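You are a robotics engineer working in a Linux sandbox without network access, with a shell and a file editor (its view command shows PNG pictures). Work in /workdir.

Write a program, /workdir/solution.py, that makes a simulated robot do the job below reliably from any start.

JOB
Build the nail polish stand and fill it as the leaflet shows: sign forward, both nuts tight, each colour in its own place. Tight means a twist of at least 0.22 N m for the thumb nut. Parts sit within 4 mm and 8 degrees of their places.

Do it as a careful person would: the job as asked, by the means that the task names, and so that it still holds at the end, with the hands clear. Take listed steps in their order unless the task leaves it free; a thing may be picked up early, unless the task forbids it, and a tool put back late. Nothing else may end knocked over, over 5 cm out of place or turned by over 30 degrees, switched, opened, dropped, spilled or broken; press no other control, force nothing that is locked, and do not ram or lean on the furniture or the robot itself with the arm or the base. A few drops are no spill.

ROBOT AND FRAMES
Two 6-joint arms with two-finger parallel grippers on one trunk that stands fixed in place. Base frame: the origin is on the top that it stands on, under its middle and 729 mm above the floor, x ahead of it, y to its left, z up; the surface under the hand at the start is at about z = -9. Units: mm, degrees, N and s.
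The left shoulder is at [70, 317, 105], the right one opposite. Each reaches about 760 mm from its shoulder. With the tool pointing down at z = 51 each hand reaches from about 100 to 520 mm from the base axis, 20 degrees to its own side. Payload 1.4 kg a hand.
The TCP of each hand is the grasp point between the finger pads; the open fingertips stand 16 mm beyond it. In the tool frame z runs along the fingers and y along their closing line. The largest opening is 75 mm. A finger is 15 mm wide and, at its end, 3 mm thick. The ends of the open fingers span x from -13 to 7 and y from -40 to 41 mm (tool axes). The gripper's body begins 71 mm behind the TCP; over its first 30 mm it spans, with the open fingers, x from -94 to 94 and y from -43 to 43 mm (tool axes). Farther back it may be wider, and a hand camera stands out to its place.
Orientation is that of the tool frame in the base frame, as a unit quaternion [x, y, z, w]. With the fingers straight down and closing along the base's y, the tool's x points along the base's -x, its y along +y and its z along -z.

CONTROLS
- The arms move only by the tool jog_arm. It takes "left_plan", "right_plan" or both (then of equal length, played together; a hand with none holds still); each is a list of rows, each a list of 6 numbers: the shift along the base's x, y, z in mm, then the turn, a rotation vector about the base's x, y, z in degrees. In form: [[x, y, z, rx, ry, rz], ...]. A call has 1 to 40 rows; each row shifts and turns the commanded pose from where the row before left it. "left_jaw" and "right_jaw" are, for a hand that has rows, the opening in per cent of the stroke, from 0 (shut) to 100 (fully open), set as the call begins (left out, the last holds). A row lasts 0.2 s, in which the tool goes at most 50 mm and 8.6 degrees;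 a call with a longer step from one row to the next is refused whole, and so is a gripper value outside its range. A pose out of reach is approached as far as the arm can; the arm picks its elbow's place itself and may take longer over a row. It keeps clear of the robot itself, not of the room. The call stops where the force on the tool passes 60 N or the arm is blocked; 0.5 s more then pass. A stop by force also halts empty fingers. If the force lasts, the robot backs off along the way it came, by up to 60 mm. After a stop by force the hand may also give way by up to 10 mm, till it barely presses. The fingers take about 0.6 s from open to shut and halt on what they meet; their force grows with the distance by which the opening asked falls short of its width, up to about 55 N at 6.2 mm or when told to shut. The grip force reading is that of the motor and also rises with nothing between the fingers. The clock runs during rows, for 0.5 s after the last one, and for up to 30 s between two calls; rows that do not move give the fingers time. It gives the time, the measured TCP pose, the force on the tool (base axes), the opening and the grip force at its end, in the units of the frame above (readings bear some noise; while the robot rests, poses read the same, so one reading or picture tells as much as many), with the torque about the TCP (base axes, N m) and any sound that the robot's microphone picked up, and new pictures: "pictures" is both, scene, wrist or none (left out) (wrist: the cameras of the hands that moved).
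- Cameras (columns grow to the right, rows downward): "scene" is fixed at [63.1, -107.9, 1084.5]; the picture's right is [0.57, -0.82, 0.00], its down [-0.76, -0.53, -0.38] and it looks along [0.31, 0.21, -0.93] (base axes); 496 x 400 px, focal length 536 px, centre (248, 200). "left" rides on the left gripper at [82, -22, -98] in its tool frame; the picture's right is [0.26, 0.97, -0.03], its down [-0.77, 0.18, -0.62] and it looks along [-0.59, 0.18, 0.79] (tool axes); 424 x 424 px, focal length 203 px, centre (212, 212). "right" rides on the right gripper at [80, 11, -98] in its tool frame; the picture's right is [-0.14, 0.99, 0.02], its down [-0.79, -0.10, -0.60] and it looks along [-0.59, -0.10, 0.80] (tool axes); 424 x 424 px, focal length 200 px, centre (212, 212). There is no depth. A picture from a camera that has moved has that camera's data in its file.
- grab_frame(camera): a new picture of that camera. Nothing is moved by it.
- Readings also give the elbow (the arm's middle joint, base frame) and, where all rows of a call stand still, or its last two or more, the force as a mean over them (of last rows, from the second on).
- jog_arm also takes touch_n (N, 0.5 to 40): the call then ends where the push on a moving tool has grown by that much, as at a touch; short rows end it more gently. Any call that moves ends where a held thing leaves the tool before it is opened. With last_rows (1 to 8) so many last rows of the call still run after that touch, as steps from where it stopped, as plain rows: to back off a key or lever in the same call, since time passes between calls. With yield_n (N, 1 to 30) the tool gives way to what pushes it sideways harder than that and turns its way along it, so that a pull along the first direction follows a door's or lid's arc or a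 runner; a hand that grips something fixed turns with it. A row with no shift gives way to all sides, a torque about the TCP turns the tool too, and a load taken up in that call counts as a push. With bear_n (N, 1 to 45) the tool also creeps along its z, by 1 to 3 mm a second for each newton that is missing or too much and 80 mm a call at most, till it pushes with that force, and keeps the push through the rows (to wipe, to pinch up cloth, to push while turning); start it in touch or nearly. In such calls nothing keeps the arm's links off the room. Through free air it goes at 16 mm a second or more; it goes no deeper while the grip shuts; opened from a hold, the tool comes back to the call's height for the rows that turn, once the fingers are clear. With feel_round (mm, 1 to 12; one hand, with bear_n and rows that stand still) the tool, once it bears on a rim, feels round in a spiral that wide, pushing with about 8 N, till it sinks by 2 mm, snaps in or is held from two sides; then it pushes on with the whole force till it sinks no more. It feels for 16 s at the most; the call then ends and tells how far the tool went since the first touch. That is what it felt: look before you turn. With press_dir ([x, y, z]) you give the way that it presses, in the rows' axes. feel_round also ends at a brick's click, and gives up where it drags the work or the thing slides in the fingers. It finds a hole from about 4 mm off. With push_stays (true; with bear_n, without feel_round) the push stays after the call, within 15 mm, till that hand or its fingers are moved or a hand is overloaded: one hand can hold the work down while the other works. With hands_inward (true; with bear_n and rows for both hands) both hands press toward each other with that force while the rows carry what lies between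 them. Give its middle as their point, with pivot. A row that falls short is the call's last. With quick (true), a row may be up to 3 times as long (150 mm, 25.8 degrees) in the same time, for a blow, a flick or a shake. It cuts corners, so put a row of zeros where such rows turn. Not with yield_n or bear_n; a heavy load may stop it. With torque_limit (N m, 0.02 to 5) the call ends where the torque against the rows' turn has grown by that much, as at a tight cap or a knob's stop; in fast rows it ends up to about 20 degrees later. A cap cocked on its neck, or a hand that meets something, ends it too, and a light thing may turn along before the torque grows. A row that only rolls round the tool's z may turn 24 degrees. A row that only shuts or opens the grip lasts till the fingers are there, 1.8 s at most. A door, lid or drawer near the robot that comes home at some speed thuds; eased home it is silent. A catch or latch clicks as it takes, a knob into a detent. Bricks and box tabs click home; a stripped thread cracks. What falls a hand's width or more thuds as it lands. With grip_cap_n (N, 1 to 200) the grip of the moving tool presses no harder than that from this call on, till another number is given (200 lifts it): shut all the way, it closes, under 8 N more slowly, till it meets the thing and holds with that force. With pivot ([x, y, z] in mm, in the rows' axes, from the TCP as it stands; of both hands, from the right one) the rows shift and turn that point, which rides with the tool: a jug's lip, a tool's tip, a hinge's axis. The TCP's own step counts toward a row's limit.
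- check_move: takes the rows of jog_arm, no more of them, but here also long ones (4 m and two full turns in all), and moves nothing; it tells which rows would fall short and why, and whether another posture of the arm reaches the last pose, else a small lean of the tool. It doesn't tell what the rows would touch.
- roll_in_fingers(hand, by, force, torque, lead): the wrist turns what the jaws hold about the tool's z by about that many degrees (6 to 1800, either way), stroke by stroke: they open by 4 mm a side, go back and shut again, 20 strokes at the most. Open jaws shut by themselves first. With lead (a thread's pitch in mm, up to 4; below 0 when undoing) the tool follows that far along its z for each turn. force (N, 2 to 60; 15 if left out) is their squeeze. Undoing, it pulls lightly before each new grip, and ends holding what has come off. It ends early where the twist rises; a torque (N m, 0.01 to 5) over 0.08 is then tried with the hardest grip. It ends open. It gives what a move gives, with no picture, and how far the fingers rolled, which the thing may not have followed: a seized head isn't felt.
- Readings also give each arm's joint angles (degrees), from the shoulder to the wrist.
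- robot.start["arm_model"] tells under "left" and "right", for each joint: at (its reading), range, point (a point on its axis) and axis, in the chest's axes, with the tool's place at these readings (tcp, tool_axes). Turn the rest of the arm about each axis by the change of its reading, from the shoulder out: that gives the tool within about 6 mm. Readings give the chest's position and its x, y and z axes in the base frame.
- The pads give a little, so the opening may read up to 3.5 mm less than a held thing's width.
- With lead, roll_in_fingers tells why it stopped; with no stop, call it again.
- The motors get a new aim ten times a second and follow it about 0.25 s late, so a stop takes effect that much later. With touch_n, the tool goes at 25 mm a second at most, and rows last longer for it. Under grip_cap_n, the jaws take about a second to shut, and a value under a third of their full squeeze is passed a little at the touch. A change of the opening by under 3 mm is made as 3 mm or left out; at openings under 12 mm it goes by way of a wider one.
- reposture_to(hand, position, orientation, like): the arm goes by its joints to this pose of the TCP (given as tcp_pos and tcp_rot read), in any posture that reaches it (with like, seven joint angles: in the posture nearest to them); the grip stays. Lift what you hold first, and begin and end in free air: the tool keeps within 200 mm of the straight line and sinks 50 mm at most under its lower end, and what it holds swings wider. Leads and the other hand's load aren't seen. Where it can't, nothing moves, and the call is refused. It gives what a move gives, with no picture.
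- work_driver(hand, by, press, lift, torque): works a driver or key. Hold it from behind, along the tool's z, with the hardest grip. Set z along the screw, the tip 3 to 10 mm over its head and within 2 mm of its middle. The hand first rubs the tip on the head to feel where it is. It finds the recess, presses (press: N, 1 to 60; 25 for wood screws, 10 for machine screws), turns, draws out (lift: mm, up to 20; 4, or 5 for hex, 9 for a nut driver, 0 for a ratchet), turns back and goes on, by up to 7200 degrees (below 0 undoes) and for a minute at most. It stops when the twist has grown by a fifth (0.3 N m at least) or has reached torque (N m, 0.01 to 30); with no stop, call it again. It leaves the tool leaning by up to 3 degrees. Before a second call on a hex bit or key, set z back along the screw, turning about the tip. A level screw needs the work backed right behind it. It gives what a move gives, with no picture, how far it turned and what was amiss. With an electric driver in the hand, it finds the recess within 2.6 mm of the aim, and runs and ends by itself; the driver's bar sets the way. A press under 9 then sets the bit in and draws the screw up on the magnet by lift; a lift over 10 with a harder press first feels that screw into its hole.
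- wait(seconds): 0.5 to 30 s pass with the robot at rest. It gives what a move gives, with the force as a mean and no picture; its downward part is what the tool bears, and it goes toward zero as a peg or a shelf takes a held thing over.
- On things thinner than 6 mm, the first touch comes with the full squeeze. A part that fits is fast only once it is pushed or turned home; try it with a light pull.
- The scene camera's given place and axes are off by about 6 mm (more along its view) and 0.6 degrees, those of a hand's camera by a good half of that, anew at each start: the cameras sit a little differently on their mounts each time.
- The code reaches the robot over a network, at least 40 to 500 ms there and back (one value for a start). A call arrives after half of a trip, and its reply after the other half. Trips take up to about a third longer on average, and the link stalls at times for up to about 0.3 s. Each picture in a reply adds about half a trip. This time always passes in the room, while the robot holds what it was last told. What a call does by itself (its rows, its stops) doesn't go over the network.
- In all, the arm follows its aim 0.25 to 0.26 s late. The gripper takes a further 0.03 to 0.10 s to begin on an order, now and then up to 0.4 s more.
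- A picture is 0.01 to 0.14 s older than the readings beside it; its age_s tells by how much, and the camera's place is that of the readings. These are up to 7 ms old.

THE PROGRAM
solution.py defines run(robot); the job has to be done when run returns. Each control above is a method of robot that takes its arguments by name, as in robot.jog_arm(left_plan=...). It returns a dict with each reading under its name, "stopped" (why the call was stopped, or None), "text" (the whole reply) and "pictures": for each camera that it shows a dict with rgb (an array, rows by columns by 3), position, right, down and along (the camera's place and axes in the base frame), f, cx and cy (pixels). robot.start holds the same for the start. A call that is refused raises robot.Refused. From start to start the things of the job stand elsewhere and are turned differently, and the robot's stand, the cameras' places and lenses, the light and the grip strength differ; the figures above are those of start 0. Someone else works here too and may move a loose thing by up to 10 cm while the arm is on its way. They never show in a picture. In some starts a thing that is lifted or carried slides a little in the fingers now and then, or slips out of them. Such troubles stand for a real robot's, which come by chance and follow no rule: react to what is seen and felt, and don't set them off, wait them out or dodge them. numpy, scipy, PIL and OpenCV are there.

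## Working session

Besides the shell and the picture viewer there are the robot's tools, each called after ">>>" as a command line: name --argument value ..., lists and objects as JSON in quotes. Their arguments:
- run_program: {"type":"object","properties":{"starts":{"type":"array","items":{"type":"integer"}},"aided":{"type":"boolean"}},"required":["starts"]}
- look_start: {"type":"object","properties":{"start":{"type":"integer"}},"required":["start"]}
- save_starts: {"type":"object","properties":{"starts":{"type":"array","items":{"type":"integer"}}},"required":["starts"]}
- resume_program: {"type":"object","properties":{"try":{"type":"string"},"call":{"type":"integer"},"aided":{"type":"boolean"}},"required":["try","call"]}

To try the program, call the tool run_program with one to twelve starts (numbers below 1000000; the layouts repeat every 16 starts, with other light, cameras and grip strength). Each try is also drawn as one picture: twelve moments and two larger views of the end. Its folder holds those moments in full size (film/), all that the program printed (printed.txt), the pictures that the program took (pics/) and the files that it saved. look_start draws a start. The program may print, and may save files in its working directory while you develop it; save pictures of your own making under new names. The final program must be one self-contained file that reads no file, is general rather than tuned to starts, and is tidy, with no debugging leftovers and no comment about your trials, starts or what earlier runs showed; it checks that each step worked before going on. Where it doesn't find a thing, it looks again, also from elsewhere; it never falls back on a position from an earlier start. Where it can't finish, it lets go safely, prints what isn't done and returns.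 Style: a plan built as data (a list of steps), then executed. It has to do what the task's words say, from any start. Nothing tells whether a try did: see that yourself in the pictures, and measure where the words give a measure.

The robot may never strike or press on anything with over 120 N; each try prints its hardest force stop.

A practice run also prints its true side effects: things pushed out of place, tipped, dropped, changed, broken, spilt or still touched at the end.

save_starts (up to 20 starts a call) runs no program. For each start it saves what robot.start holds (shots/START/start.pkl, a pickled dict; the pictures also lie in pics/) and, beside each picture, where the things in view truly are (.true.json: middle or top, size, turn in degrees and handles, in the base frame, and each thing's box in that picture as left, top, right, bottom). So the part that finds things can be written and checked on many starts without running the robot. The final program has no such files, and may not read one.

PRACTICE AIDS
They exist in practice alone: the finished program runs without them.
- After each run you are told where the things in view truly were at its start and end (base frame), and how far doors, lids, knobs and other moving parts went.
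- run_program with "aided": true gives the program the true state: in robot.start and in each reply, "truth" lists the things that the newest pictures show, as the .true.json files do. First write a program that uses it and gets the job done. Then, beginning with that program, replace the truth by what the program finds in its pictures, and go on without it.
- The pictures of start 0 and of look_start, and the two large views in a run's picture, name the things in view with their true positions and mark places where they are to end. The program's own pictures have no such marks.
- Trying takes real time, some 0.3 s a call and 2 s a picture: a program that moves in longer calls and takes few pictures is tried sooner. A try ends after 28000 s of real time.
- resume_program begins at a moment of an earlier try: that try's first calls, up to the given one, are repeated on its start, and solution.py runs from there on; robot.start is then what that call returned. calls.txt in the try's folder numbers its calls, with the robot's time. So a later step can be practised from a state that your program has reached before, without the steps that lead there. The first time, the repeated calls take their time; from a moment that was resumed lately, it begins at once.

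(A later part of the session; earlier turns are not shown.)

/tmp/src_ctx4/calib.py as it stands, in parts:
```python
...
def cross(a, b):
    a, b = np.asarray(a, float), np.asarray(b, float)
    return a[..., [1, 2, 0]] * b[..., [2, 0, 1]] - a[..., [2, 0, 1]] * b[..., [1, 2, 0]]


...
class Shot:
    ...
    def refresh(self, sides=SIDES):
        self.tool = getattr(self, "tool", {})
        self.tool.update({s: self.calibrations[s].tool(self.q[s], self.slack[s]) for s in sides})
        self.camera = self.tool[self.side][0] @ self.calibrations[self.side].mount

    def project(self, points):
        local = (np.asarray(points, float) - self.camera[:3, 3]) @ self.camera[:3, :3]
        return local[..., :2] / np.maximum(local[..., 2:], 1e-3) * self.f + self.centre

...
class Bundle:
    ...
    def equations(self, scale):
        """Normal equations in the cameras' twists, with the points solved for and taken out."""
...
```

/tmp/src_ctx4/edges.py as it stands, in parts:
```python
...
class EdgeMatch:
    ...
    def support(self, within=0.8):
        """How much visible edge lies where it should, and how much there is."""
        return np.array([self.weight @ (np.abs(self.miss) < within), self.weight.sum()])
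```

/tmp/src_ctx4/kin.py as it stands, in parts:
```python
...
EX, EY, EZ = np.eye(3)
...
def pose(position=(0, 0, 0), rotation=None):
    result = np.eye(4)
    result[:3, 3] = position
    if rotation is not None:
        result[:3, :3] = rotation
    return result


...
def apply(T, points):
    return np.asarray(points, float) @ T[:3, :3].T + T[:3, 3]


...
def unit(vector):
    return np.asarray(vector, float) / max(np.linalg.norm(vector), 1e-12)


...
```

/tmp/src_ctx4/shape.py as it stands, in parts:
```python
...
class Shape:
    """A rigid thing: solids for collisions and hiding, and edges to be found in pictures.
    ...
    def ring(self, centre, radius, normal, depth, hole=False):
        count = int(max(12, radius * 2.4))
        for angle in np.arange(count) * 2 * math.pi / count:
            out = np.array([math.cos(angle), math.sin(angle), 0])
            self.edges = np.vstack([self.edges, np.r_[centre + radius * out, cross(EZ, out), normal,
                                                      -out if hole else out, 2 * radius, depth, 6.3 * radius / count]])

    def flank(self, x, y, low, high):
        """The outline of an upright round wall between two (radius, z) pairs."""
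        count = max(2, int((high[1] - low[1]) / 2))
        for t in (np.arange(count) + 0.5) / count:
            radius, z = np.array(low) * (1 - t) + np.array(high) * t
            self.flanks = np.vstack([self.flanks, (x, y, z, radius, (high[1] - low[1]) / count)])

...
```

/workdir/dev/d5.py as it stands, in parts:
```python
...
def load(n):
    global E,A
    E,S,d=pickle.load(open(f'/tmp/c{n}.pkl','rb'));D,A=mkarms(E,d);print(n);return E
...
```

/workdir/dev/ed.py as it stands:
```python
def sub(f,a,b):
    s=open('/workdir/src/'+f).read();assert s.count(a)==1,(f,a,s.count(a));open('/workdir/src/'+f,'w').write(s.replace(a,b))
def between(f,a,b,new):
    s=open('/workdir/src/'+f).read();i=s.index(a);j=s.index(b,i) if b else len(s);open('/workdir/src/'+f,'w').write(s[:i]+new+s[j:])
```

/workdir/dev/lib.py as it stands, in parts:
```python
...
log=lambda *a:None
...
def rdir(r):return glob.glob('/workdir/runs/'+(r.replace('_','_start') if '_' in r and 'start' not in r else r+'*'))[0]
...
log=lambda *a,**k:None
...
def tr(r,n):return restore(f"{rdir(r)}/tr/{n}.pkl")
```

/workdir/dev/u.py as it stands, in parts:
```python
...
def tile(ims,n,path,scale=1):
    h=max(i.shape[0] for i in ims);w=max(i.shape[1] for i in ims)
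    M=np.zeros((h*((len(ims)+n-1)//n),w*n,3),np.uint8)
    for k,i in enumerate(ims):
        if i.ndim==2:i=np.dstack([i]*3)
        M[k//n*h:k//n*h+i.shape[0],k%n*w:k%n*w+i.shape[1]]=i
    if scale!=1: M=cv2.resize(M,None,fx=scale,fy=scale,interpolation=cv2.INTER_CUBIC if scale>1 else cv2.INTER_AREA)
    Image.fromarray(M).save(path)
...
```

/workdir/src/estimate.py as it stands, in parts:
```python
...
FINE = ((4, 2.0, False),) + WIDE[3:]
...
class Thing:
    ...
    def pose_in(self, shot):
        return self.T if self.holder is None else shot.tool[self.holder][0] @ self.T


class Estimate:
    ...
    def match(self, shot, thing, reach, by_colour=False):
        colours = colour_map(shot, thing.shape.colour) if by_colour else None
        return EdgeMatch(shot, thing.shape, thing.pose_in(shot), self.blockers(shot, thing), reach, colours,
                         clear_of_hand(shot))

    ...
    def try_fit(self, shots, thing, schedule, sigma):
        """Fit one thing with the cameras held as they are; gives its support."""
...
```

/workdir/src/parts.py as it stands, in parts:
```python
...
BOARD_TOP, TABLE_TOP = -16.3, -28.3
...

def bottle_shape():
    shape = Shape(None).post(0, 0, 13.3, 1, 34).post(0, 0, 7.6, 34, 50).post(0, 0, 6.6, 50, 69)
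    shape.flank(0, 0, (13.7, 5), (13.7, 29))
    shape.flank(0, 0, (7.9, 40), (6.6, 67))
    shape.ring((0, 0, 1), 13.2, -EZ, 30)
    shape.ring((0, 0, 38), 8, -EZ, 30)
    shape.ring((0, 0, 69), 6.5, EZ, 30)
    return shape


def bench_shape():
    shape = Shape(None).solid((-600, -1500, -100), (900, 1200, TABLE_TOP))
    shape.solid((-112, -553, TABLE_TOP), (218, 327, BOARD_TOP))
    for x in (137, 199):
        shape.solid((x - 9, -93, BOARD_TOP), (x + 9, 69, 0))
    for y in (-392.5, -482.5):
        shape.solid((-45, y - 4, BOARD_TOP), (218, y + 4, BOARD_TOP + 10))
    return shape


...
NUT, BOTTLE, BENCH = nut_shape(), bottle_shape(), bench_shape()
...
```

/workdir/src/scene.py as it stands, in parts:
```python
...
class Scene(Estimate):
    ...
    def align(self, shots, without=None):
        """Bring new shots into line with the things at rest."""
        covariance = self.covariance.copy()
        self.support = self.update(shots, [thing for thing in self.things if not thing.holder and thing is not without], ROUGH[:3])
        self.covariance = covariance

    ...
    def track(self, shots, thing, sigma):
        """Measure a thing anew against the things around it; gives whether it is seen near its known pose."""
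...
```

```bash
cd /workdir; cat src/edges.py src/estimate.py | grep -v '^$' | head -270; cat dev/ov.py dev/zoom.py | head -40
```

```text
# ---------------------------------------------------------------- edges in pictures
def sample(image, pixels):
    """Image values at any array of pixel positions."""
    flat = np.ascontiguousarray(pixels, np.float32).reshape(-1, 2)
    padded = np.resize(flat, (-(-max(len(flat), 1) // 512), 512, 2))
    values = cv2.remap(image, padded, None, cv2.INTER_LINEAR, borderMode=cv2.BORDER_REPLICATE)
    return values.reshape((-1,) + image.shape[2:])[:len(flat)].reshape(np.shape(pixels)[:-1] + image.shape[2:])
def hidden(eye, points, things, shrink=0.25):
    """Whether any of the (shape, pose) pairs stands between the eye and each point."""
    result = np.zeros(len(points), bool)
    ray = points - eye
    square = (ray ** 2).sum(1)
    for shape, T in things:
        toward = apply(T, shape.centre) - eye
        along = np.clip(ray @ toward / square, 0, 1)
        close = ~result & (((along[:, None] * ray - toward) ** 2).sum(1) < (shape.radius - shrink) ** 2)
        if close.any():
            back = inv(T)
            result[close] = shape.hides(apply(back, eye), apply(back, points[close]), shrink)
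    return result
class EdgeMatch:
    """The places in one shot where a shape's visible edges may lie.
    With a colour map only the outline is sought, where that map falls off; without one,
    every edge is sought where the picture changes.
    """
    def __init__(self, shot, shape, T, others, reach, colour_map=None, free=None, border=3):
        self.shot = shot
        eye = apply(inv(T), shot.camera[:3, 3])
        edges = shape.edges_from(eye)
        view = eye - edges[:, :3]
        distance = np.linalg.norm(view, axis=1, keepdims=True)
        facing = np.einsum("nki,ni->nk", edges[:, 6:12].reshape(-1, 2, 3), view / distance)
        breadth = facing * edges[:, 12:14] * shot.f / distance
        is_outline = facing.min(1) <= 0
        keep = np.where(is_outline, breadth.max(1) > 1.5, (breadth.min(1) > 2.2) & (colour_map is None))
        points = apply(T, edges[:, :3])
        pixels = shot.project(points)
        keep &= shot.inside(pixels, border)
        if free is not None:
            keep[keep] = sample(free, pixels[keep]) > 0.9
        keep[keep] = ~hidden(shot.camera[:3, 3], points[keep], [(shape, T)])
        keep[keep] = ~hidden(shot.camera[:3, 3], points[keep], others)
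        edges, points, pixels, is_outline = edges[keep], points[keep], pixels[keep], is_outline[keep]
        along = shot.project(points + edges[:, 3:6] @ T[:3, :3].T * 0.1) - pixels
        stretch = np.linalg.norm(along, axis=1, keepdims=True) + 1e-9
        along = along / stretch
        normal = along[:, ::-1] * (1, -1)
        outward = shot.project(points + (edges[:, 6:9] + edges[:, 9:12]) @ T[:3, :3].T * 0.1) - pixels
        normal *= np.where((normal * outward).sum(1) < 0, -1, 1)[:, None]
        self.points, self.pixels, self.normal, self.is_outline = edges[:, :3], pixels, normal, is_outline
        self.weight = np.minimum(1.0, edges[:, 14] * stretch[:, 0] / 0.3)
        self.miss = np.full(len(edges), 99.0)
        if len(edges) and reach:
            self._search(along, reach, colour_map, free)
    def _search(self, along, reach, colour_map, free):
        step = 0.5 if colour_map is None else 1.0
        offsets = np.arange(-reach - 2 * step, reach + 2.1 * step, step)
        track = self.pixels[:, None] + offsets[:, None] * self.normal[:, None]
        spots = track + np.array([-1.0, 0, 1.0])[:, None, None, None] * along[:, None]
        if colour_map is None:
            profile = sample(self.shot.rgb, spots).astype(np.float32).mean(0)
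            strength = np.linalg.norm(profile[:, 2:] - profile[:, :-2], axis=2) / 30
        else:
            profile = sample(colour_map, spots).mean(0)
            strength = (profile[:, :-2] - profile[:, 2:]) * 2
        left, middle, right = strength[:, :-2], strength[:, 1:-1], strength[:, 2:]
        peak = np.where((middle > left) & (middle >= right) & (middle > 0.2), middle, 0)
        if free is not None:
            peak = peak * (sample(free, track[:, 2:-2]) > 0.5)
        place = offsets[2:-2] + step * (right - left) / np.maximum(2 * (2 * middle - left - right), 1e-6)
        best = np.argsort(-peak, axis=1)[:, :3]
        self.strength = np.take_along_axis(peak, best, 1)
        self.found = np.where(self.strength > 0, np.take_along_axis(place, best, 1), 999)
    def equations(self, T, scale):
        """Normal equations in the twist of the shape against the camera."""
        camera = self.shot.camera
        points = apply(T, self.points)
        pixels = self.shot.project(points)
        misses = ((pixels - self.pixels) * self.normal).sum(1)[:, None] - self.found
        merit = np.sqrt(self.strength) / (1 + (misses / scale / 2) ** 2)
        pick = np.arange(len(points)), merit.argmax(1)
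        self.miss = misses[pick]
        weight = self.weight * np.minimum(self.strength[pick], 1) / (1 + (self.miss / scale) ** 2) ** 2 / scale ** 2
        depth = (points - camera[:3, 3]) @ camera[:3, 2]
        slope = np.c_[self.normal * self.shot.f, -((pixels - self.shot.centre) * self.normal).sum(1)]
        slope = slope @ camera[:3, :3].T / depth[:, None]
        J = np.c_[slope, cross(points, slope), self.is_outline, self.normal]
        H, g = J.T @ (weight[:, None] * J), J.T @ (weight * self.miss)
        bias = H[:6, 6:] @ np.linalg.inv(H[6:, 6:] + np.diag(1 / (np.array([0.35, 0.12, 0.12]) * scale) ** 2))
        return H[:6, :6] - bias @ H[6:, :6], g[:6] - bias @ g[6:]
    def support(self, within=0.8):
        """How much visible edge lies where it should, and how much there is."""
        return np.array([self.weight @ (np.abs(self.miss) < within), self.weight.sum()])
# ---------------------------------------------------------------- the estimate of the scene
WIDE = ((24, 8.0, True), (14, 4.0, True), (7, 2.0, True), (3, 1.2, False), (2, 0.7, False))
NEAR = WIDE[2:]
FINE = ((4, 2.0, False),) + WIDE[3:]
ROUGH = ((8, 4.0, False),) + FINE
class Thing:
    """A shape with its pose: in the base frame, or in the tool frame of the hand that holds it."""
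    def __init__(self, name, shape, T):
        self.name, self.shape, self.T = name, shape, T
        self.holder = self.index = self.seat = None
        self.tone = np.array([0, 0, 0.005, 0.01])
    def pose_in(self, shot):
        return self.T if self.holder is None else shot.tool[self.holder][0] @ self.T
class Estimate:
    """An iterated Kalman filter over both arms' calibrations and the poses of all things."""
    def __init__(self, start):
        self.calibration = {side: Calibration(side, start) for side in SIDES}
        self.offset = {"left": 0, "right": 32}
        self.covariance = np.diag(np.tile(np.r_[Calibration.SIGMA, SLACK_SIGMA], 2) ** 2)
        self.things, self.fixtures = [], []
    def doubt(self, thing, sigma, axes=np.eye(3), about=(0, 0, 0)):
        """Take up a thing, or forget how well it was known; sigma holds along axes, at its point about."""
        if thing.index is None:
            thing.index = len(self.covariance)
            self.covariance = linalg.block_diag(self.covariance, np.eye(6))
        if thing not in self.things:
            self.things.append(thing)
        spread = linalg.block_diag(axes, axes)
        spread[:3, 3:] = cross(thing.T[:3, :3] @ about, np.radians(axes).T).T
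        spread = spread * np.asarray(sigma, float)
        own = slice(thing.index, thing.index + 6)
        self.covariance[own] = self.covariance[:, own] = 0
        self.covariance[own, own] = spread @ spread.T
    def arm_moved(self, side, degrees):
        """The error that the calibration leaves changes as an arm moves."""
        kept = SLACK_KEPT * math.exp(-degrees / 40)
        own = slice(self.offset[side] + 26, self.offset[side] + 32)
        self.calibration[side].slack = self.calibration[side].slack * kept
        self.covariance[own] *= kept[:, None]
        self.covariance[:, own] *= kept
        self.covariance[own, own] += np.diag(SLACK_SIGMA ** 2 * (1 - kept ** 2))
    def match(self, shot, thing, reach, by_colour=False):
        colours = colour_map(shot, thing.shape.colour) if by_colour else None
        return EdgeMatch(shot, thing.shape, thing.pose_in(shot), self.blockers(shot, thing), reach, colours,
                         clear_of_hand(shot))
    def blockers(self, shot, thing=None):
        """The (shape, pose) pairs that may hide a thing in a shot."""
        side = OTHER[shot.side]
        if "arm" not in shot.maps:
            shot.maps["arm"] = arm_solids(self.calibration[side], shot.q[side], shot.width[side])
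        others = [(other.shape, other.pose_in(shot)) for other in self.things if other is not thing]
        return others + self.fixtures + shot.maps["arm"]
    def try_fit(self, shots, thing, schedule, sigma):
        """Fit one thing with the cameras held as they are; gives its support."""
        firmness = np.diag(1 / np.asarray(sigma, float) ** 2)
        first, matches = thing.T, []
        for reach, scale, by_colour in schedule:
            matches = [m for m in (self.match(shot, thing, reach, by_colour) for shot in shots) if len(m.points) > 3]
            for _ in range(3):
                H, g = firmness.copy(), firmness @ difference(thing.T, first)
                for match in matches:
                    J = self._own_twists(thing, match.shot)
                    curve, slope = match.equations(thing.pose_in(match.shot), scale)
                    H, g = H + J.T @ curve @ J, g + J.T @ slope
                thing.T = nudged(thing.T, -np.linalg.solve(H, g))
        return sum((match.support() for match in matches), np.zeros(2))
    @staticmethod
    def _own_twists(thing, shot):
        axes = np.eye(3) if thing.holder is None else shot.tool[thing.holder][0][:3, :3]
        return twists(thing.pose_in(shot)[:3, 3], axes)
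    def update(self, shots, things, schedule=FINE, bundle=None, fingers=False):
        """Improve the whole estimate by what the shots show of the things."""
        known = len(self.covariance)
        slacks = {id(self.calibration[side].slack): (self.offset[side] + 26, self.calibration[side].slack)
                  for side in SIDES}
        for shot in shots:
            for slack in shot.slack.values():
                slacks.setdefault(id(slack), (known + 6 * (len(slacks) - 2), slack))
        past = [slack for index, slack in slacks.values() if index >= known]
        firmness = linalg.block_diag(np.linalg.inv(self.covariance), *[np.diag(SLACK_SIGMA ** -2)] * len(past))
        moved = np.concatenate([np.zeros(known)] + past)
        def of_tool(shot, side):
            J, at, slack_at = np.zeros((6, len(moved))), self.offset[side], slacks[id(shot.slack[side])][0]
            J[:, np.r_[at:at + 20, slack_at:slack_at + 6]] = shot.tool[side][1]
            return J
        def of_camera(shot):
            J, at = of_tool(shot, shot.side), self.offset[shot.side] + 20
            J[:, at:at + 6] = twists(shot.camera[:3, 3], shot.tool[shot.side][0][:3, :3])
            return J
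        def of_thing(shot, thing):
            J = np.zeros((6, len(moved))) if thing.holder is None else of_tool(shot, thing.holder)
            if thing.index is not None:
                J[:, thing.index:thing.index + 6] = self._own_twists(thing, shot)
            return J
        for shot in shots:
            shot.refresh()
        for reach, scale, by_colour in schedule:
            pairs = [(thing, self.match(shot, thing, reach, by_colour)) for shot in shots for thing in things]
            if fingers:
                pairs += [(finger, EdgeMatch(shot, finger.shape, finger.pose_in(shot), [], reach,
                                             colour_map(shot, "dark") if by_colour else None))
                          for shot in shots for finger in fingers_in(shot)]
            pairs = [(thing, match) for thing, match in pairs if len(match.points) > 3]
            for _ in range(3):
                H, g = firmness.copy(), firmness @ moved
                if bundle is not None:
                    J = np.vstack([of_camera(shot) for shot in bundle.shots])
                    curve, slope = bundle.equations(scale)
                    H, g = H + J.T @ curve @ J, g + J.T @ slope
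                for thing, match in pairs:
                    J = of_thing(match.shot, thing) - of_camera(match.shot)
                    used = np.flatnonzero(J.any(0))
                    curve, slope = match.equations(thing.pose_in(match.shot), scale)
                    H[np.ix_(used, used)] += J[:, used].T @ curve @ J[:, used]
                    g[used] += J[:, used].T @ slope
                step = -np.linalg.solve(H, g)
                moved += step
                for side, at in self.offset.items():
                    self.calibration[side].step(step[at:at + 26])
                for at, slack in slacks.values():
                    slack += step[at:at + 6]
                for thing in self.things:
                    thing.T = nudged(thing.T, step[thing.index:thing.index + 6])
                for shot in shots:
                    shot.refresh()
        covariance = np.linalg.inv(H)[:known, :known]
        self.covariance = (covariance + covariance.T) / 2
        return {thing: sum((m.support() for t, m in pairs if t is thing), np.zeros(2)) for thing in things}
import sys,glob,cv2,numpy as np
import os;os.system("rm -f /workdir/v/a.png")
from u import tile
ims=[];run=None
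for n in sys.argv[2:]:
    if '_' in n:d=glob.glob('/workdir/runs/%s'%n.replace('_','_start'))[0];continue
    im=cv2.imread(d+'/ov/%04d.jpg'%int(n.rstrip('lr')))[...,::-1];im=[im[:520,k:k+848] for k in range(0,im.shape[1],848)] if 0 else [im[120:,k:k+848] for k in range(0,im.shape[1],848)]
    ims+=im[:1] if n[-1]=='l' else im[-1:] if n[-1]=='r' else im
tile(ims,1 if len(ims)==1 else 2 if len(ims)<=6 else 3,'/workdir/v/a.png',float(sys.argv[1]))
# zoom.py CKRUN CKN x y z halfmm RUN calls.. : crops round a stand-frame point
from lib import *
w=ck(sys.argv[1],int(sys.argv[2]))[0];E=w.scene;P=apply(E.base.T,[float(a) for a in sys.argv[3:6]]);H=float(sys.argv[6]);ims=[]
for a in sys.argv[7:]:
    if '_' in a:r=a;continue
    d=rp(r,int(a));row=[]
    for s in SIDES:
        if s not in d['pictures']:row.append(np.zeros((360,360,3),np.uint8));continue
        v=Shot(d,s,E.calibration);c=v.camera[:3,3];z=unit(P-c);x=unit(cross(z,EZ));y=cross(z,x)
        g=np.linspace(-H,H,360);px=v.project(P+g[None,:,None]*x+g[:,None,None]*y).astype(np.float32)
        row.append(cv2.remap(v.rgb,px[...,0],px[...,1],cv2.INTER_CUBIC))
    ims.append(np.vstack(row))
cv2.imwrite('/workdir/v/a.png',np.hstack(ims)[...,::-1])
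```

```bash
cd /workdir; cat dev/lib.py; grep -v '^$' src/shape.py | sed -n 1,95p
```

```text
import os;os.environ['OPENBLAS_NUM_THREADS']='1'
import sys
from u import *
for f in 'kin calib shape edges estimate hand parts arms find colours scene grasps job'.split():exec(compile(open(f'/workdir/src/{f}.py').read(),f'/workdir/src/{f}.py','exec'))
cv2.setNumThreads(1)
def draw(E,v,things=None,s=2,crop=None):
    v.refresh();im=cv2.resize(v.rgb,None,fx=s,fy=s,interpolation=cv2.INTER_CUBIC)
    for t in things or E.things:
        m=E.match(v,t,2)
        if not len(m.points):continue
        m.equations(t.pose_in(v),.6)
        for p,e in zip(m.pixels,m.miss):cv2.circle(im,tuple(np.round((p+.5)*s-.5).astype(int)),1,(0,255,0) if abs(e)<.5 else (0,80,255) if abs(e)<1 else (255,0,0),-1)
    return im[::-1,::-1]
log=lambda *a:None
show=lambda *a:None
def mkarms(E,start):
    D=Drive(type('R',(),dict(start=start)),E);A=[Arm(s,D,E) for s in SIDES];A[0].other=A[1];A[1].other=A[0];return D,A
def views(E,S):
    for v in S:v.refresh()
    return [dict(rgb=v.rgb,f=v.f,C=inv(E.base.T)@v.camera) for v in S]
import ast
def replies(run):
    out={}
    for blk in open(glob.glob(f'/workdir/runs/{run}*/replies.txt')[0]).read()[1:].split('\n#'):
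        d={}
        for l in blk.split('\n')[1:]:
            if ': ' in l:
                k,v=l.split(': ',1)
                try:d[k]=ast.literal_eval(v)
                except Exception:pass
        out[int(blk.split()[0])]=d
    return out
_s=open('/workdir/dev/prelude.py').read()
exec(_s[:_s.index('def log(')]+_s[_s.index('class _P'):])
def rdir(r):return glob.glob('/workdir/runs/'+(r.replace('_','_start') if '_' in r and 'start' not in r else r+'*'))[0]
def ck(r,n):return restore(f'{rdir(r)}/ck/{n}.pkl')
def rp(r,n):return pickle.load(open(f'{rdir(r)}/rp/{n}.pkl','rb'))
def pic(run,name):
    p=json.load(open(f'{rdir(run)}/pics/{name}.json'));p['rgb']=np.array(Image.open(f'{rdir(run)}/pics/{name}.png'))[...,:3];return p
log=lambda *a,**k:None
record=checkpoint=lambda *a:None
def tr(r,n):return restore(f"{rdir(r)}/tr/{n}.pkl")
# ---------------------------------------------------------------- shapes
class Shape:
    """A rigid thing: solids for collisions and hiding, and edges to be found in pictures.
    An edge sample holds its point, its tangent, the normals and widths of the two faces
    that meet there, and the length of edge that it stands for.
    """
    def __init__(self, colour):
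        self.colour = colour
        self.solids = np.zeros((0, 7))
        self.edges = np.zeros((0, 15))
        self.flanks = np.zeros((0, 5))
    def solid(self, low, high, is_round=False):
        low, high = np.array(low, float), np.array(high, float)
        self.solids = np.vstack([self.solids, np.r_[(low + high) / 2, np.abs(high - low) / 2, is_round]])
        low, high = (self.solids[:, :3] - self.solids[:, 3:6]).min(0), (self.solids[:, :3] + self.solids[:, 3:6]).max(0)
        self.centre, self.half, self.radius = (low + high) / 2, (high - low) / 2, np.linalg.norm(high - low) / 2
        return self
    def line(self, a, b, first, second, widths=(50, 50), step=2.5):
        a, b = np.array(a, float), np.array(b, float)
        length = np.linalg.norm(b - a)
        count = max(1, int((length - 1) / (step if length < 60 else 1.6 * step)))
        along = (np.arange(count) + 1) / (count + 1)
        rest = np.r_[unit(b - a), first, second, widths, length / (count + 1)]
        self.edges = np.vstack([self.edges, np.c_[a + along[:, None] * (b - a), np.tile(rest, (count, 1))]])
    def outline(self, corners, normal, depth, face=50, hole=False, step=2.5):
        """The rim of a flat face, its corners counterclockwise about normal."""
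        corners = np.array(corners, float)
        for a, b in zip(corners, np.roll(corners, -1, 0)):
            wall = unit(cross(b - a, normal)) * (-1 if hole else 1)
            self.line(a, b, normal, wall if depth else normal, (face, depth or face), step)
    def rectangle(self, x, y, half_x, half_y, z, depth, **options):
        signs = ((-1, -1), (1, -1), (1, 1), (-1, 1))
        self.outline([(x + i * half_x, y + j * half_y, z) for i, j in signs], EZ, depth, **options)
    def prism(self, corners, normal, depth, face=50, step=2.5):
        """All edges of a flat face drawn out backwards by depth."""
        corners = np.array(corners, float)
        self.outline(corners, normal, depth, face, step=step)
        self.outline(corners[::-1] - depth * normal, -normal, depth, face, step=step)
        for a, b, c in zip(np.roll(corners, 1, 0), corners, np.roll(corners, -1, 0)):
            if cross(b - a, c - b) @ normal > 0:
                self.line(b, b - depth * normal, unit(cross(b - a, normal)), unit(cross(c - b, normal)),
                          (np.linalg.norm(b - a), np.linalg.norm(c - b)), step)
    def box(self, low, high, face=None, step=2.5):
        (x0, y0, z0), (x1, y1, z1) = low, high
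        self.prism([(x0, y0, z1), (x1, y0, z1), (x1, y1, z1), (x0, y1, z1)], EZ, z1 - z0,
                   face or min(x1 - x0, y1 - y0), step)
        return self.solid(low, high)
    def taper(self, x, low, high):
        """The four rising edges of a block between two cuts (half x, half y, z)."""
        slope = np.subtract(low, high)[:2] / (high[2] - low[2])
        for i, j in itertools.product((-1, 1), repeat=2):
            self.line(*((x + i * a, j * b, z) for a, b, z in (low, high)), unit((i, 0, slope[0])), unit((0, j, slope[1])),
                      (2 * low[1], 2 * low[0]))
    def ring(self, centre, radius, normal, depth, hole=False):
        count = int(max(12, radius * 2.4))
        for angle in np.arange(count) * 2 * math.pi / count:
            out = np.array([math.cos(angle), math.sin(angle), 0])
            self.edges = np.vstack([self.edges, np.r_[centre + radius * out, cross(EZ, out), normal,
                                                      -out if hole else out, 2 * radius, depth, 6.3 * radius / count]])
    def flank(self, x, y, low, high):
        """The outline of an upright round wall between two (radius, z) pairs."""
        count = max(2, int((high[1] - low[1]) / 2))
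        for t in (np.arange(count) + 0.5) / count:
            radius, z = np.array(low) * (1 - t) + np.array(high) * t
            self.flanks = np.vstack([self.flanks, (x, y, z, radius, (high[1] - low[1]) / count)])
    def post(self, x, y, radius, z0, z1):
        return self.solid((x - radius, y - radius, z0), (x + radius, y + radius, z1), True)
    def balls(self):
        """Balls (x, y, z, radius) that stand for the shape."""
        return np.vstack([self.edges[::2, :4] * (1, 1, 1, 0), self.flanks[::2, :4] * (1, 1, 1, 0.5)])
    def edges_from(self, eye):
        """All edge samples for an eye given in the shape's frame."""
        rows = [self.edges]
        toward = (eye - self.flanks[:, :3]) * (1, 1, 0)
        distance = np.maximum(np.linalg.norm(toward, axis=1, keepdims=True), 1e-6)
        toward, radius = toward / distance, self.flanks[:, 3:4]
        near = np.minimum(radius / distance, 1)
        for way in (-1, 1):
            out = near * toward + way * np.sqrt(1 - near ** 2) * cross(EZ, toward)
            ones = np.ones_like(radius)
            rows.append(np.hstack([self.flanks[:, :3] + radius * out, ones * EZ, out + toward / 2, out - toward / 2,
                                   ones * (50, 50), self.flanks[:, 4:]])[near[:, 0] < 0.7])
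        return np.vstack(rows)
    def hides(self, eye, points, shrink=0.25):
        """Whether a solid lies between the eye and each point, all in the shape's frame."""
        start = (eye - self.solids[:, :3])[:, None]
        half = self.solids[:, None, 3:6] - shrink
        ray = (points - eye + 1e-9)[None]
        near, far = -start / ray - half / np.abs(ray), -start / ray + half / np.abs(ray)
        for k in np.flatnonzero(self.solids[:, 6]):
            square = (ray[0, :, :2] ** 2).sum(1)
            middle = -(ray[0, :, :2] @ start[k, 0, :2]) / square
            room = middle ** 2 - (start[k, 0, :2] @ start[k, 0, :2] - half[k, 0, 0] ** 2) / square
            room = np.sign(room) * np.sqrt(np.abs(room))
            near[k, :, :2], far[k, :, :2] = (middle - room)[:, None], (middle + room)[:, None]
```

```bash
cd /workdir/dev; cat > bz.py <<'E'
# bz.py halfmm px RUN calls.. : replay track, upright crops round the tracked thing (raw over overlay)
from lib import *
def crop(E,v,t,H,N,over=True,P=None):
    v.refresh();T=t.pose_in(v);P=apply(T,t.shape.centre) if P is None else P;c=v.camera[:3,3];z=unit(P-c);x=unit(cross(z,EZ));y=cross(z,x)
    g=np.linspace(-H,H,N);px=v.project(P+g[None,:,None]*x+g[:,None,None]*y).astype(np.float32)
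    im=cv2.remap(v.rgb,px[...,0],px[...,1],cv2.INTER_CUBIC)
    m=E.match(v,t,2)
    if over and len(m.points):
        m.equations(T,.6);d=apply(T,m.points)-c;d=d/(d@z)[:,None]*np.linalg.norm(P-c)
        for p,e in zip(np.c_[d@x,d@y],m.miss):cv2.circle(im,tuple(np.round((p+H)/2/H*(N-1)).astype(int)),1,(0,255,0) if abs(e)<.5 else (0,80,255) if abs(e)<1 else (255,0,0),-1)
    return im
if __name__=='__main__':
    H=float(sys.argv[1]);N=int(sys.argv[2]);ims=[]
    for a in sys.argv[3:]:
        if '_' in a:r=a;continue
        E,S,t,sg=tr(r,int(a.rstrip('lr')));E.track(S,t,sg)
        ims+=[crop(E,v,t,H,N) for v in S if a[-1] not in 'lr' or v.side[0]==a[-1]]
    tile(ims,min(len(ims),1500//N),'/workdir/v/a.png',1)
E
python bz.py 48 360 027_99 844 918 1003 1070 027_119 729 734 027_114 475
```

```text
(no output)
```

View /workdir/v/a.png

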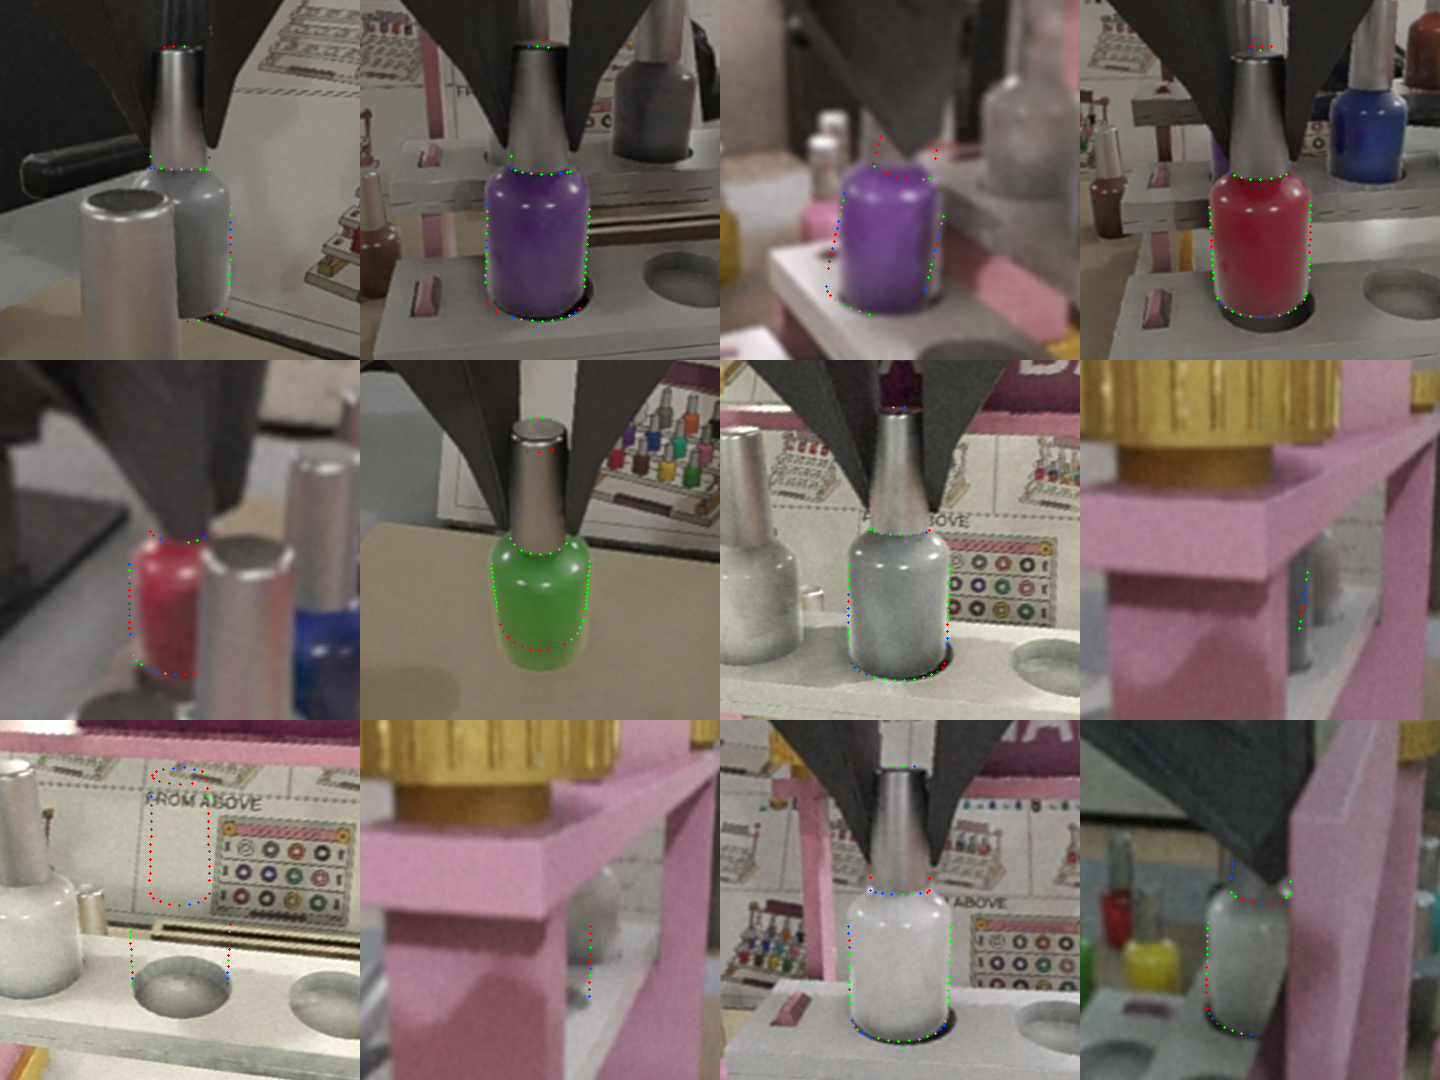

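```bash
cd /workdir/dev; cat > b1.py <<'E'
from lib import *
from bz import crop
import re
# the close look before each grip + the look after lifting
ims=[];todo=[]
for r in ('027_99','027_114','027_96'):
    L=[l.split() for l in open(rdir(r)+'/log.txt')]
    T=[int(l[0]) for l in L if l[2:4]==['track','bottle']]
    for l in L:
        if l[2]=='gripped' and 13.5<float(l[3])<15: todo.append((r,max(t for t in T if t<int(l[0])),min(t for t in T if t>int(l[0]))))
pickle.dump(todo,open('btodo.pkl','wb'));print(len(todo))
for r,a,b in todo[0:4:3]+todo[5:8]+todo[17:24:3]:
    E,S,t,sg=tr(r,b);im=crop(E,S[0],t,24,360,False,apply(t.pose_in(S[0]),(0,0,21)))
    for k in range(-20,21,10):
        c=int(round((k+24)/48*359));im[c,:8]=255;im[:8,c]=255
    ims.append(im)
tile(ims,4,'/workdir/v/a.png',1)
E
python b1.py
```

```text
34
```

View /workdir/v/a.png

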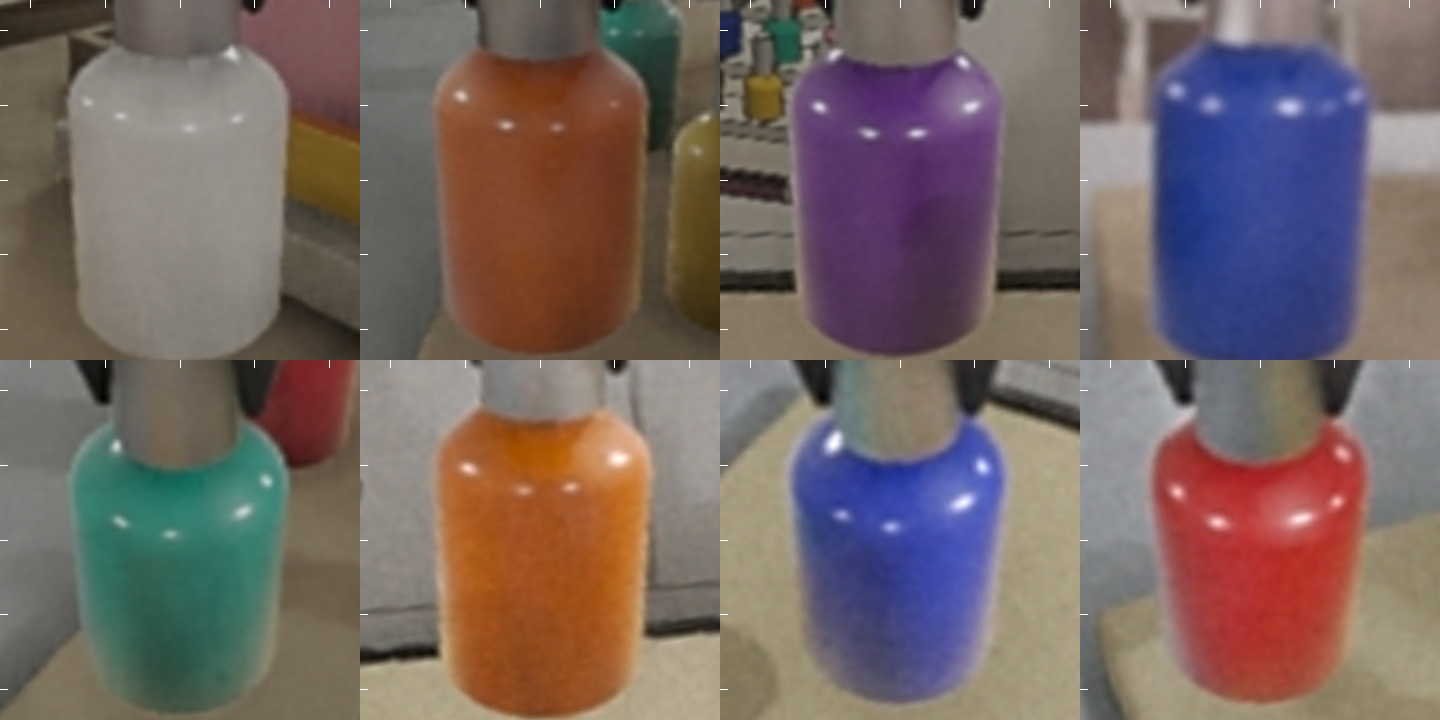

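```bash
cd /workdir/dev; cat ed.py; grep -n -A6 'def unit\|def cross' ../src/kin.py; grep -n flank ../src/*.py | cut -c1-110; python - <<'E'
from ed import *
sub('shape','''        self.flanks = np.zeros((0, 5))
''','''        self.flanks = np.zeros((0, 5))
        self.body = np.zeros((0, 3))
''')
sub('shape','''    def post(self''','''    def lathe(self, profile):
        """A bulging round body from (radius, z) pairs."""
        angles = np.radians(np.arange(0, 360, 7.5))
        self.body = np.vstack([np.c_[radius * np.cos(angles), radius * np.sin(angles), 0 * angles + z] for radius, z in profile])

    def post(self''')
sub('shape','''self.flanks[::2, :4] * (1, 1, 1, 0.5)])''','''self.flanks[::2, :4] * (1, 1, 1, 0.5), self.body[::4] @ np.eye(3, 4)])''')
sub('shape','''    def edges_from(self, eye):
        """All edge samples for an eye given in the shape's frame."""
        rows = [self.edges]
''','''    def _body_outline(self, eye, step=2.0):
        rays = eye - self.body
        toward = unit(rays.mean(0))
        across = unit(cross(toward, (0.01, 0, 1)))
        flat = rays @ np.c_[across, cross(toward, across)] / (rays @ toward)[:, None] * (rays @ toward).mean()
        loop = cv2.convexHull(flat.astype(np.float32), returnPoints=False)[:, 0]
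        loop = np.r_[loop, loop[0]]
        gone = np.r_[0, np.cumsum(np.linalg.norm(np.diff(flat[loop], axis=0), axis=1))]
        points = np.array([np.interp(np.arange(0, gone[-1] - step / 2, step), gone, axis) for axis in self.body[loop].T]).T
        out = cross(np.roll(points, -1, 0) - np.roll(points, 1, 0), toward)
        out /= np.linalg.norm(out, axis=1, keepdims=True)
        return np.c_[points, cross(toward, out), out + toward / 2, out - toward / 2, np.tile((50, 50, step), (len(out), 1))]

    def edges_from(self, eye):
        """All edge samples for an eye given in the shape's frame."""
        rows = [self.edges]
        if len(self.body) and np.linalg.norm(eye - self.centre) > 1.2 * self.radius:
            rows.append(self._body_outline(eye))
''')
between('parts','def bottle_shape','def bench_shape','''def bottle_shape():
    shape = Shape(None).post(0, 0, 13.3, 2, 31.5).post(0, 0, 10, 31.5, 35).post(0, 0, 7.4, 35, 50).post(0, 0, 6.6, 50, 69)
    shape.lathe(((12, 0), (13.9, 2.5), (13.9, 30), (13, 32.5), (8.6, 37.3)))
    shape.flank(0, 0, (7.9, 40), (6.6, 67))
    shape.ring((0, 0, 38), 8, -EZ, 30)
    shape.ring((0, 0, 69), 6.5, EZ, 30)
    return shape


''')
E
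grep -n -A9 'def bottle_shape' ../src/parts.py | tail -3
cat > b2.py <<'E'
from lib import *
todo=pickle.load(open('btodo.pkl','rb'))
data=[]
for r,a,b in todo:
    for n in (a,b):
        E,S,t,sg=tr(r,n);E.align(S,t);data.append((E,S,t,t.T.copy()))
        if t.holder is None:
            T=pose((*t.T[:2,3],E.bench[2,3]+BOARD_TOP));data[-1]=(E,S,t,T)
def mk(p):
    s=Shape(None).post(0, 0, 13.3, 2, 31.5).post(0, 0, 10, 31.5, 35).post(0, 0, 7.4, 35, 50).post(0, 0, 6.6, 50, 68.5)
    s.lathe(((p[0],0),(p[1],p[2]),(p[1],p[3]),(p[4],32.5),(p[5],37.3)))
    s.flank(0,0,(p[6],40),(p[7],67));s.ring((0,0,p[8]),p[6]+.1,-EZ,30);s.ring((0,0,p[9]),p[10],EZ,30);return s
def ev(s,refit):
    tot=[]
    for k,(E,S,t,T) in enumerate(data):
        t.shape=s;t.T=T
        if refit:
            E.try_fit(S,t,FINE,(2,2,.3,.3,.3,1) if t.holder is None else (2,1,3,.7,1,.7));data[k]=(E,S,t,t.T if t.holder else pose((*t.T[:2,3],T[2,3])));t.fit=t.T
        t.T=t.fit;m=E.match(S[0],t,2);m.equations(t.pose_in(S[0]),.7);tot.append([m.weight@np.exp(-(m.miss/.6)**2/2),*m.support()])
    tot=np.array(tot);return tot[:,0].sum()/tot[:,2].sum(),tot[::2,1].sum()/tot[::2,2].sum(),tot[1::2,1].sum()/tot[1::2,2].sum()
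p=np.array([12,13.9,2.5,30,13,8.6,7.9,6.6,38,69,6.5]);st=np.array([.5,.15,.7,1,.3,.4,.15,.15,.3,.3,.25])
for it in range(5):
    best=ev(mk(p),1);print(p,np.round(best,3).tolist())
    for k in range(len(p)):
        for sg in (1,-1):
            q=p.copy();q[k]+=sg*st[k]*(1 if it<3 else .5);e=ev(mk(q),0)
            if e[0]>best[0]+1e-4:best,p=e,q;break
print(p)
E
time python b2.py
```

```text
def sub(f,a,b):
    s=open('/workdir/src/'+f).read();assert s.count(a)==1,(f,a,s.count(a));open('/workdir/src/'+f,'w').write(s.replace(a,b))
def between(f,a,b,new):
    s=open('/workdir/src/'+f).read();i=s.index(a);j=s.index(b,i) if b else len(s);open('/workdir/src/'+f,'w').write(s[:i]+new+s[j:])
47:def unit(vector):
48-    return np.asarray(vector, float) / max(np.linalg.norm(vector), 1e-12)
49-
50-
51-def wrap(angle, period=360.0):
52-    return (angle + period / 2) % period - period / 2
53-
../src/parts.py:28:    shape.flank(STUD_X, 0, (2.2, POST_TOP + 3), (2.2, STUD_TOP - 2))
../src/parts.py:64:    shape.flank(0, 0, (12.5, 5), (12.5, 13))
../src/parts.py:70:    shape.flank(0, 0, (13.7, 5), (13.7, 29))
../src/parts.py:71:    shape.flank(0, 0, (7.9, 40), (6.6, 67))
../src/shape.py:16:        self.flanks = np.zeros((0, 5))
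../src/shape.py:74:    def flank(self, x, y, low, high):
../src/shape.py:79:            self.flanks = np.vstack([self.flanks, (x, y, z, radius, (high[1] - low[1]) / co
../src/shape.py:86:        return np.vstack([self.edges[::2, :4] * (1, 1, 1, 0), self.flanks[::2, :4] * (1, 1,
../src/shape.py:91:        toward = (eye - self.flanks[:, :3]) * (1, 1, 0)
../src/shape.py:93:        toward, radius = toward / distance, self.flanks[:, 3:4]
../src/shape.py:98:            rows.append(np.hstack([self.flanks[:, :3] + radius * out, ones * EZ, out + towa
../src/shape.py:99:                                   ones * (50, 50), self.flanks[:, 4:]])[near[:, 0] < 0.7])
75-    return shape
76-
77-Traceback (most recent call last):
  File "<stdin>", line 2, in <module>
  File "/workdir/dev/ed.py", line 2, in sub
    s=open('/workdir/src/'+f).read();assert s.count(a)==1,(f,a,s.count(a));open('/workdir/src/'+f,'w').write(s.replace(a,b))
      ~~~~^^^^^^^^^^^^^^^^^^^
FileNotFoundError: [Errno 2] No such file or directory: '/workdir/src/shape'
Traceback (most recent call last):
  File "/workdir/dev/b2.py", line 23, in <module>
    best=ev(mk(p),1);print(p,np.round(best,3).tolist())
            ~~^^^
  File "/workdir/dev/b2.py", line 11, in mk
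    s.lathe(((p[0],0),(p[1],p[2]),(p[1],p[3]),(p[4],32.5),(p[5],37.3)))
    ^^^^^^^
AttributeError: 'Shape' object has no attribute 'lathe'

real	0m4.009s
user	0m3.913s
sys	0m0.084s
```

```bash
cd /workdir/dev; cat > ed.py <<'E'
def P(f):return '/workdir/src/'+f+('' if f.endswith('.py') else '.py')
def sub(f,a,b):
    s=open(P(f)).read();assert s.count(a)==1,(f,a,s.count(a));open(P(f),'w').write(s.replace(a,b))
def between(f,a,b,new):
    s=open(P(f)).read();i=s.index(a);j=s.index(b,i) if b else len(s);open(P(f),'w').write(s[:i]+new+s[j:])
E
cd /workdir; git init -q 2>/dev/null && git add src dev/*.py dev/*.sh && git commit -qm v1 2>&1 | tail -1; cp -r src src_v1; cd dev; python - <<'E'
from ed import *
sub('shape','''        self.flanks = np.zeros((0, 5))
''','''        self.flanks = np.zeros((0, 5))
        self.body = np.zeros((0, 3))
''')
sub('shape','''    def post(self''','''    def lathe(self, profile):
        """A bulging round body from (radius, z) pairs."""
        angles = np.radians(np.arange(0, 360, 7.5))
        self.body = np.vstack([np.c_[radius * np.cos(angles), radius * np.sin(angles), 0 * angles + z] for radius, z in profile])

    def post(self''')
sub('shape','''self.flanks[::2, :4] * (1, 1, 1, 0.5)])''','''self.flanks[::2, :4] * (1, 1, 1, 0.5), self.body[::4] @ np.eye(3, 4)])''')
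sub('shape','''    def edges_from(self, eye):
        """All edge samples for an eye given in the shape's frame."""
        rows = [self.edges]
''','''    def _body_outline(self, eye, step=2.0):
        rays = eye - self.body
        toward = unit(rays.mean(0))
        across = unit(cross(toward, (0.01, 0, 1)))
        flat = rays @ np.c_[across, cross(toward, across)] / (rays @ toward)[:, None] * (rays @ toward).mean()
        loop = cv2.convexHull(flat.astype(np.float32), returnPoints=False)[:, 0]
        loop = np.r_[loop, loop[0]]
        gone = np.r_[0, np.cumsum(np.linalg.norm(np.diff(flat[loop], axis=0), axis=1))]
        points = np.array([np.interp(np.arange(0, gone[-1] - step / 2, step), gone, axis) for axis in self.body[loop].T]).T
        out = cross(np.roll(points, -1, 0) - np.roll(points, 1, 0), toward)
        out /= np.linalg.norm(out, axis=1, keepdims=True)
        return np.c_[points, cross(toward, out), out + toward / 2, out - toward / 2, np.tile((50, 50, step), (len(out), 1))]

    def edges_from(self, eye):
        """All edge samples for an eye given in the shape's frame."""
        rows = [self.edges]
        if len(self.body) and np.linalg.norm(eye - self.centre) > 1.2 * self.radius:
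            rows.append(self._body_outline(eye))
''')
between('parts','def bottle_shape','def bench_shape','''def bottle_shape():
    shape = Shape(None).post(0, 0, 13.3, 2, 31.5).post(0, 0, 10, 31.5, 35).post(0, 0, 7.4, 35, 50).post(0, 0, 6.6, 50, 69)
    shape.lathe(((12, 0), (13.9, 2.5), (13.9, 30), (13, 32.5), (8.6, 37.3)))
    shape.flank(0, 0, (7.9, 40), (6.6, 67))
    shape.ring((0, 0, 38), 8, -EZ, 30)
    shape.ring((0, 0, 69), 6.5, EZ, 30)
    return shape


''')
E
python -c "
from lib import *
e=BOTTLE._body_outline(np.array([100,20,90.]));print(len(e),((e[:,6:9]+e[:,9:12])*(e[:,:3]-(0,0,18))).sum(1).min())"; time python b2.py
```

```text
59 26.360049479144855
[12.  13.9  2.5 30.  13.   8.6  7.9  6.6 38.  69.   6.5] [0.71, 0.801, 0.751]
[12.   13.9   2.5  30.   13.    9.    7.75  6.75 38.3  69.    6.5 ] [0.734, 0.809, 0.791]
[12.  13.9  2.5 30.  13.   9.   7.6  6.9 38.6 69.   6.5] [0.753, 0.843, 0.809]
[12.   13.9   2.5  30.   13.3   9.    7.6   6.75 38.9  69.    6.25] [0.771, 0.858, 0.827]
[12.   13.83  2.15 30.   13.3   9.    7.6   6.83 38.9  69.    6.25] [0.778, 0.868, 0.844]
[12.   13.83  2.15 30.   13.3   8.8   7.6   6.83 38.9  69.    6.25]
real	0m15.682s
user	0m15.590s
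sys	0m0.088s
```

```bash
cd /workdir/dev; sed -i 's/p\[6\]+.1,-EZ/p[11],-EZ/; s/^p=np.array.*/p=np.array([12,13.83,2.15,30,13.3,8.8,7.6,6.83,38.9,69,6.25,7.7]);st=np.array([.5,.1,.7,1,.3,.4,.15,.15,.3,.3,.25,.2])/; s/post(0, 0, 7.4, 35, 50).post(0, 0, 6.6, 50, 68.5)/post(0, 0, 7.2, 35, 50).post(0, 0, 6.4, 50, 69)/' b2.py; python b2.py | tail -3
```

```text
[12.   13.83  2.15 30.   13.3   8.8   7.75  6.83 38.9  69.    6.25  7.7 ] [0.778, 0.866, 0.843]
[12.   13.78  2.15 30.   13.3   8.8   7.75  6.75 38.9  69.    6.38  7.6 ] [0.783, 0.872, 0.847]
[12.   13.78  2.15 30.   13.3   8.8   7.75  6.75 38.9  69.    6.38  7.6 ]
```

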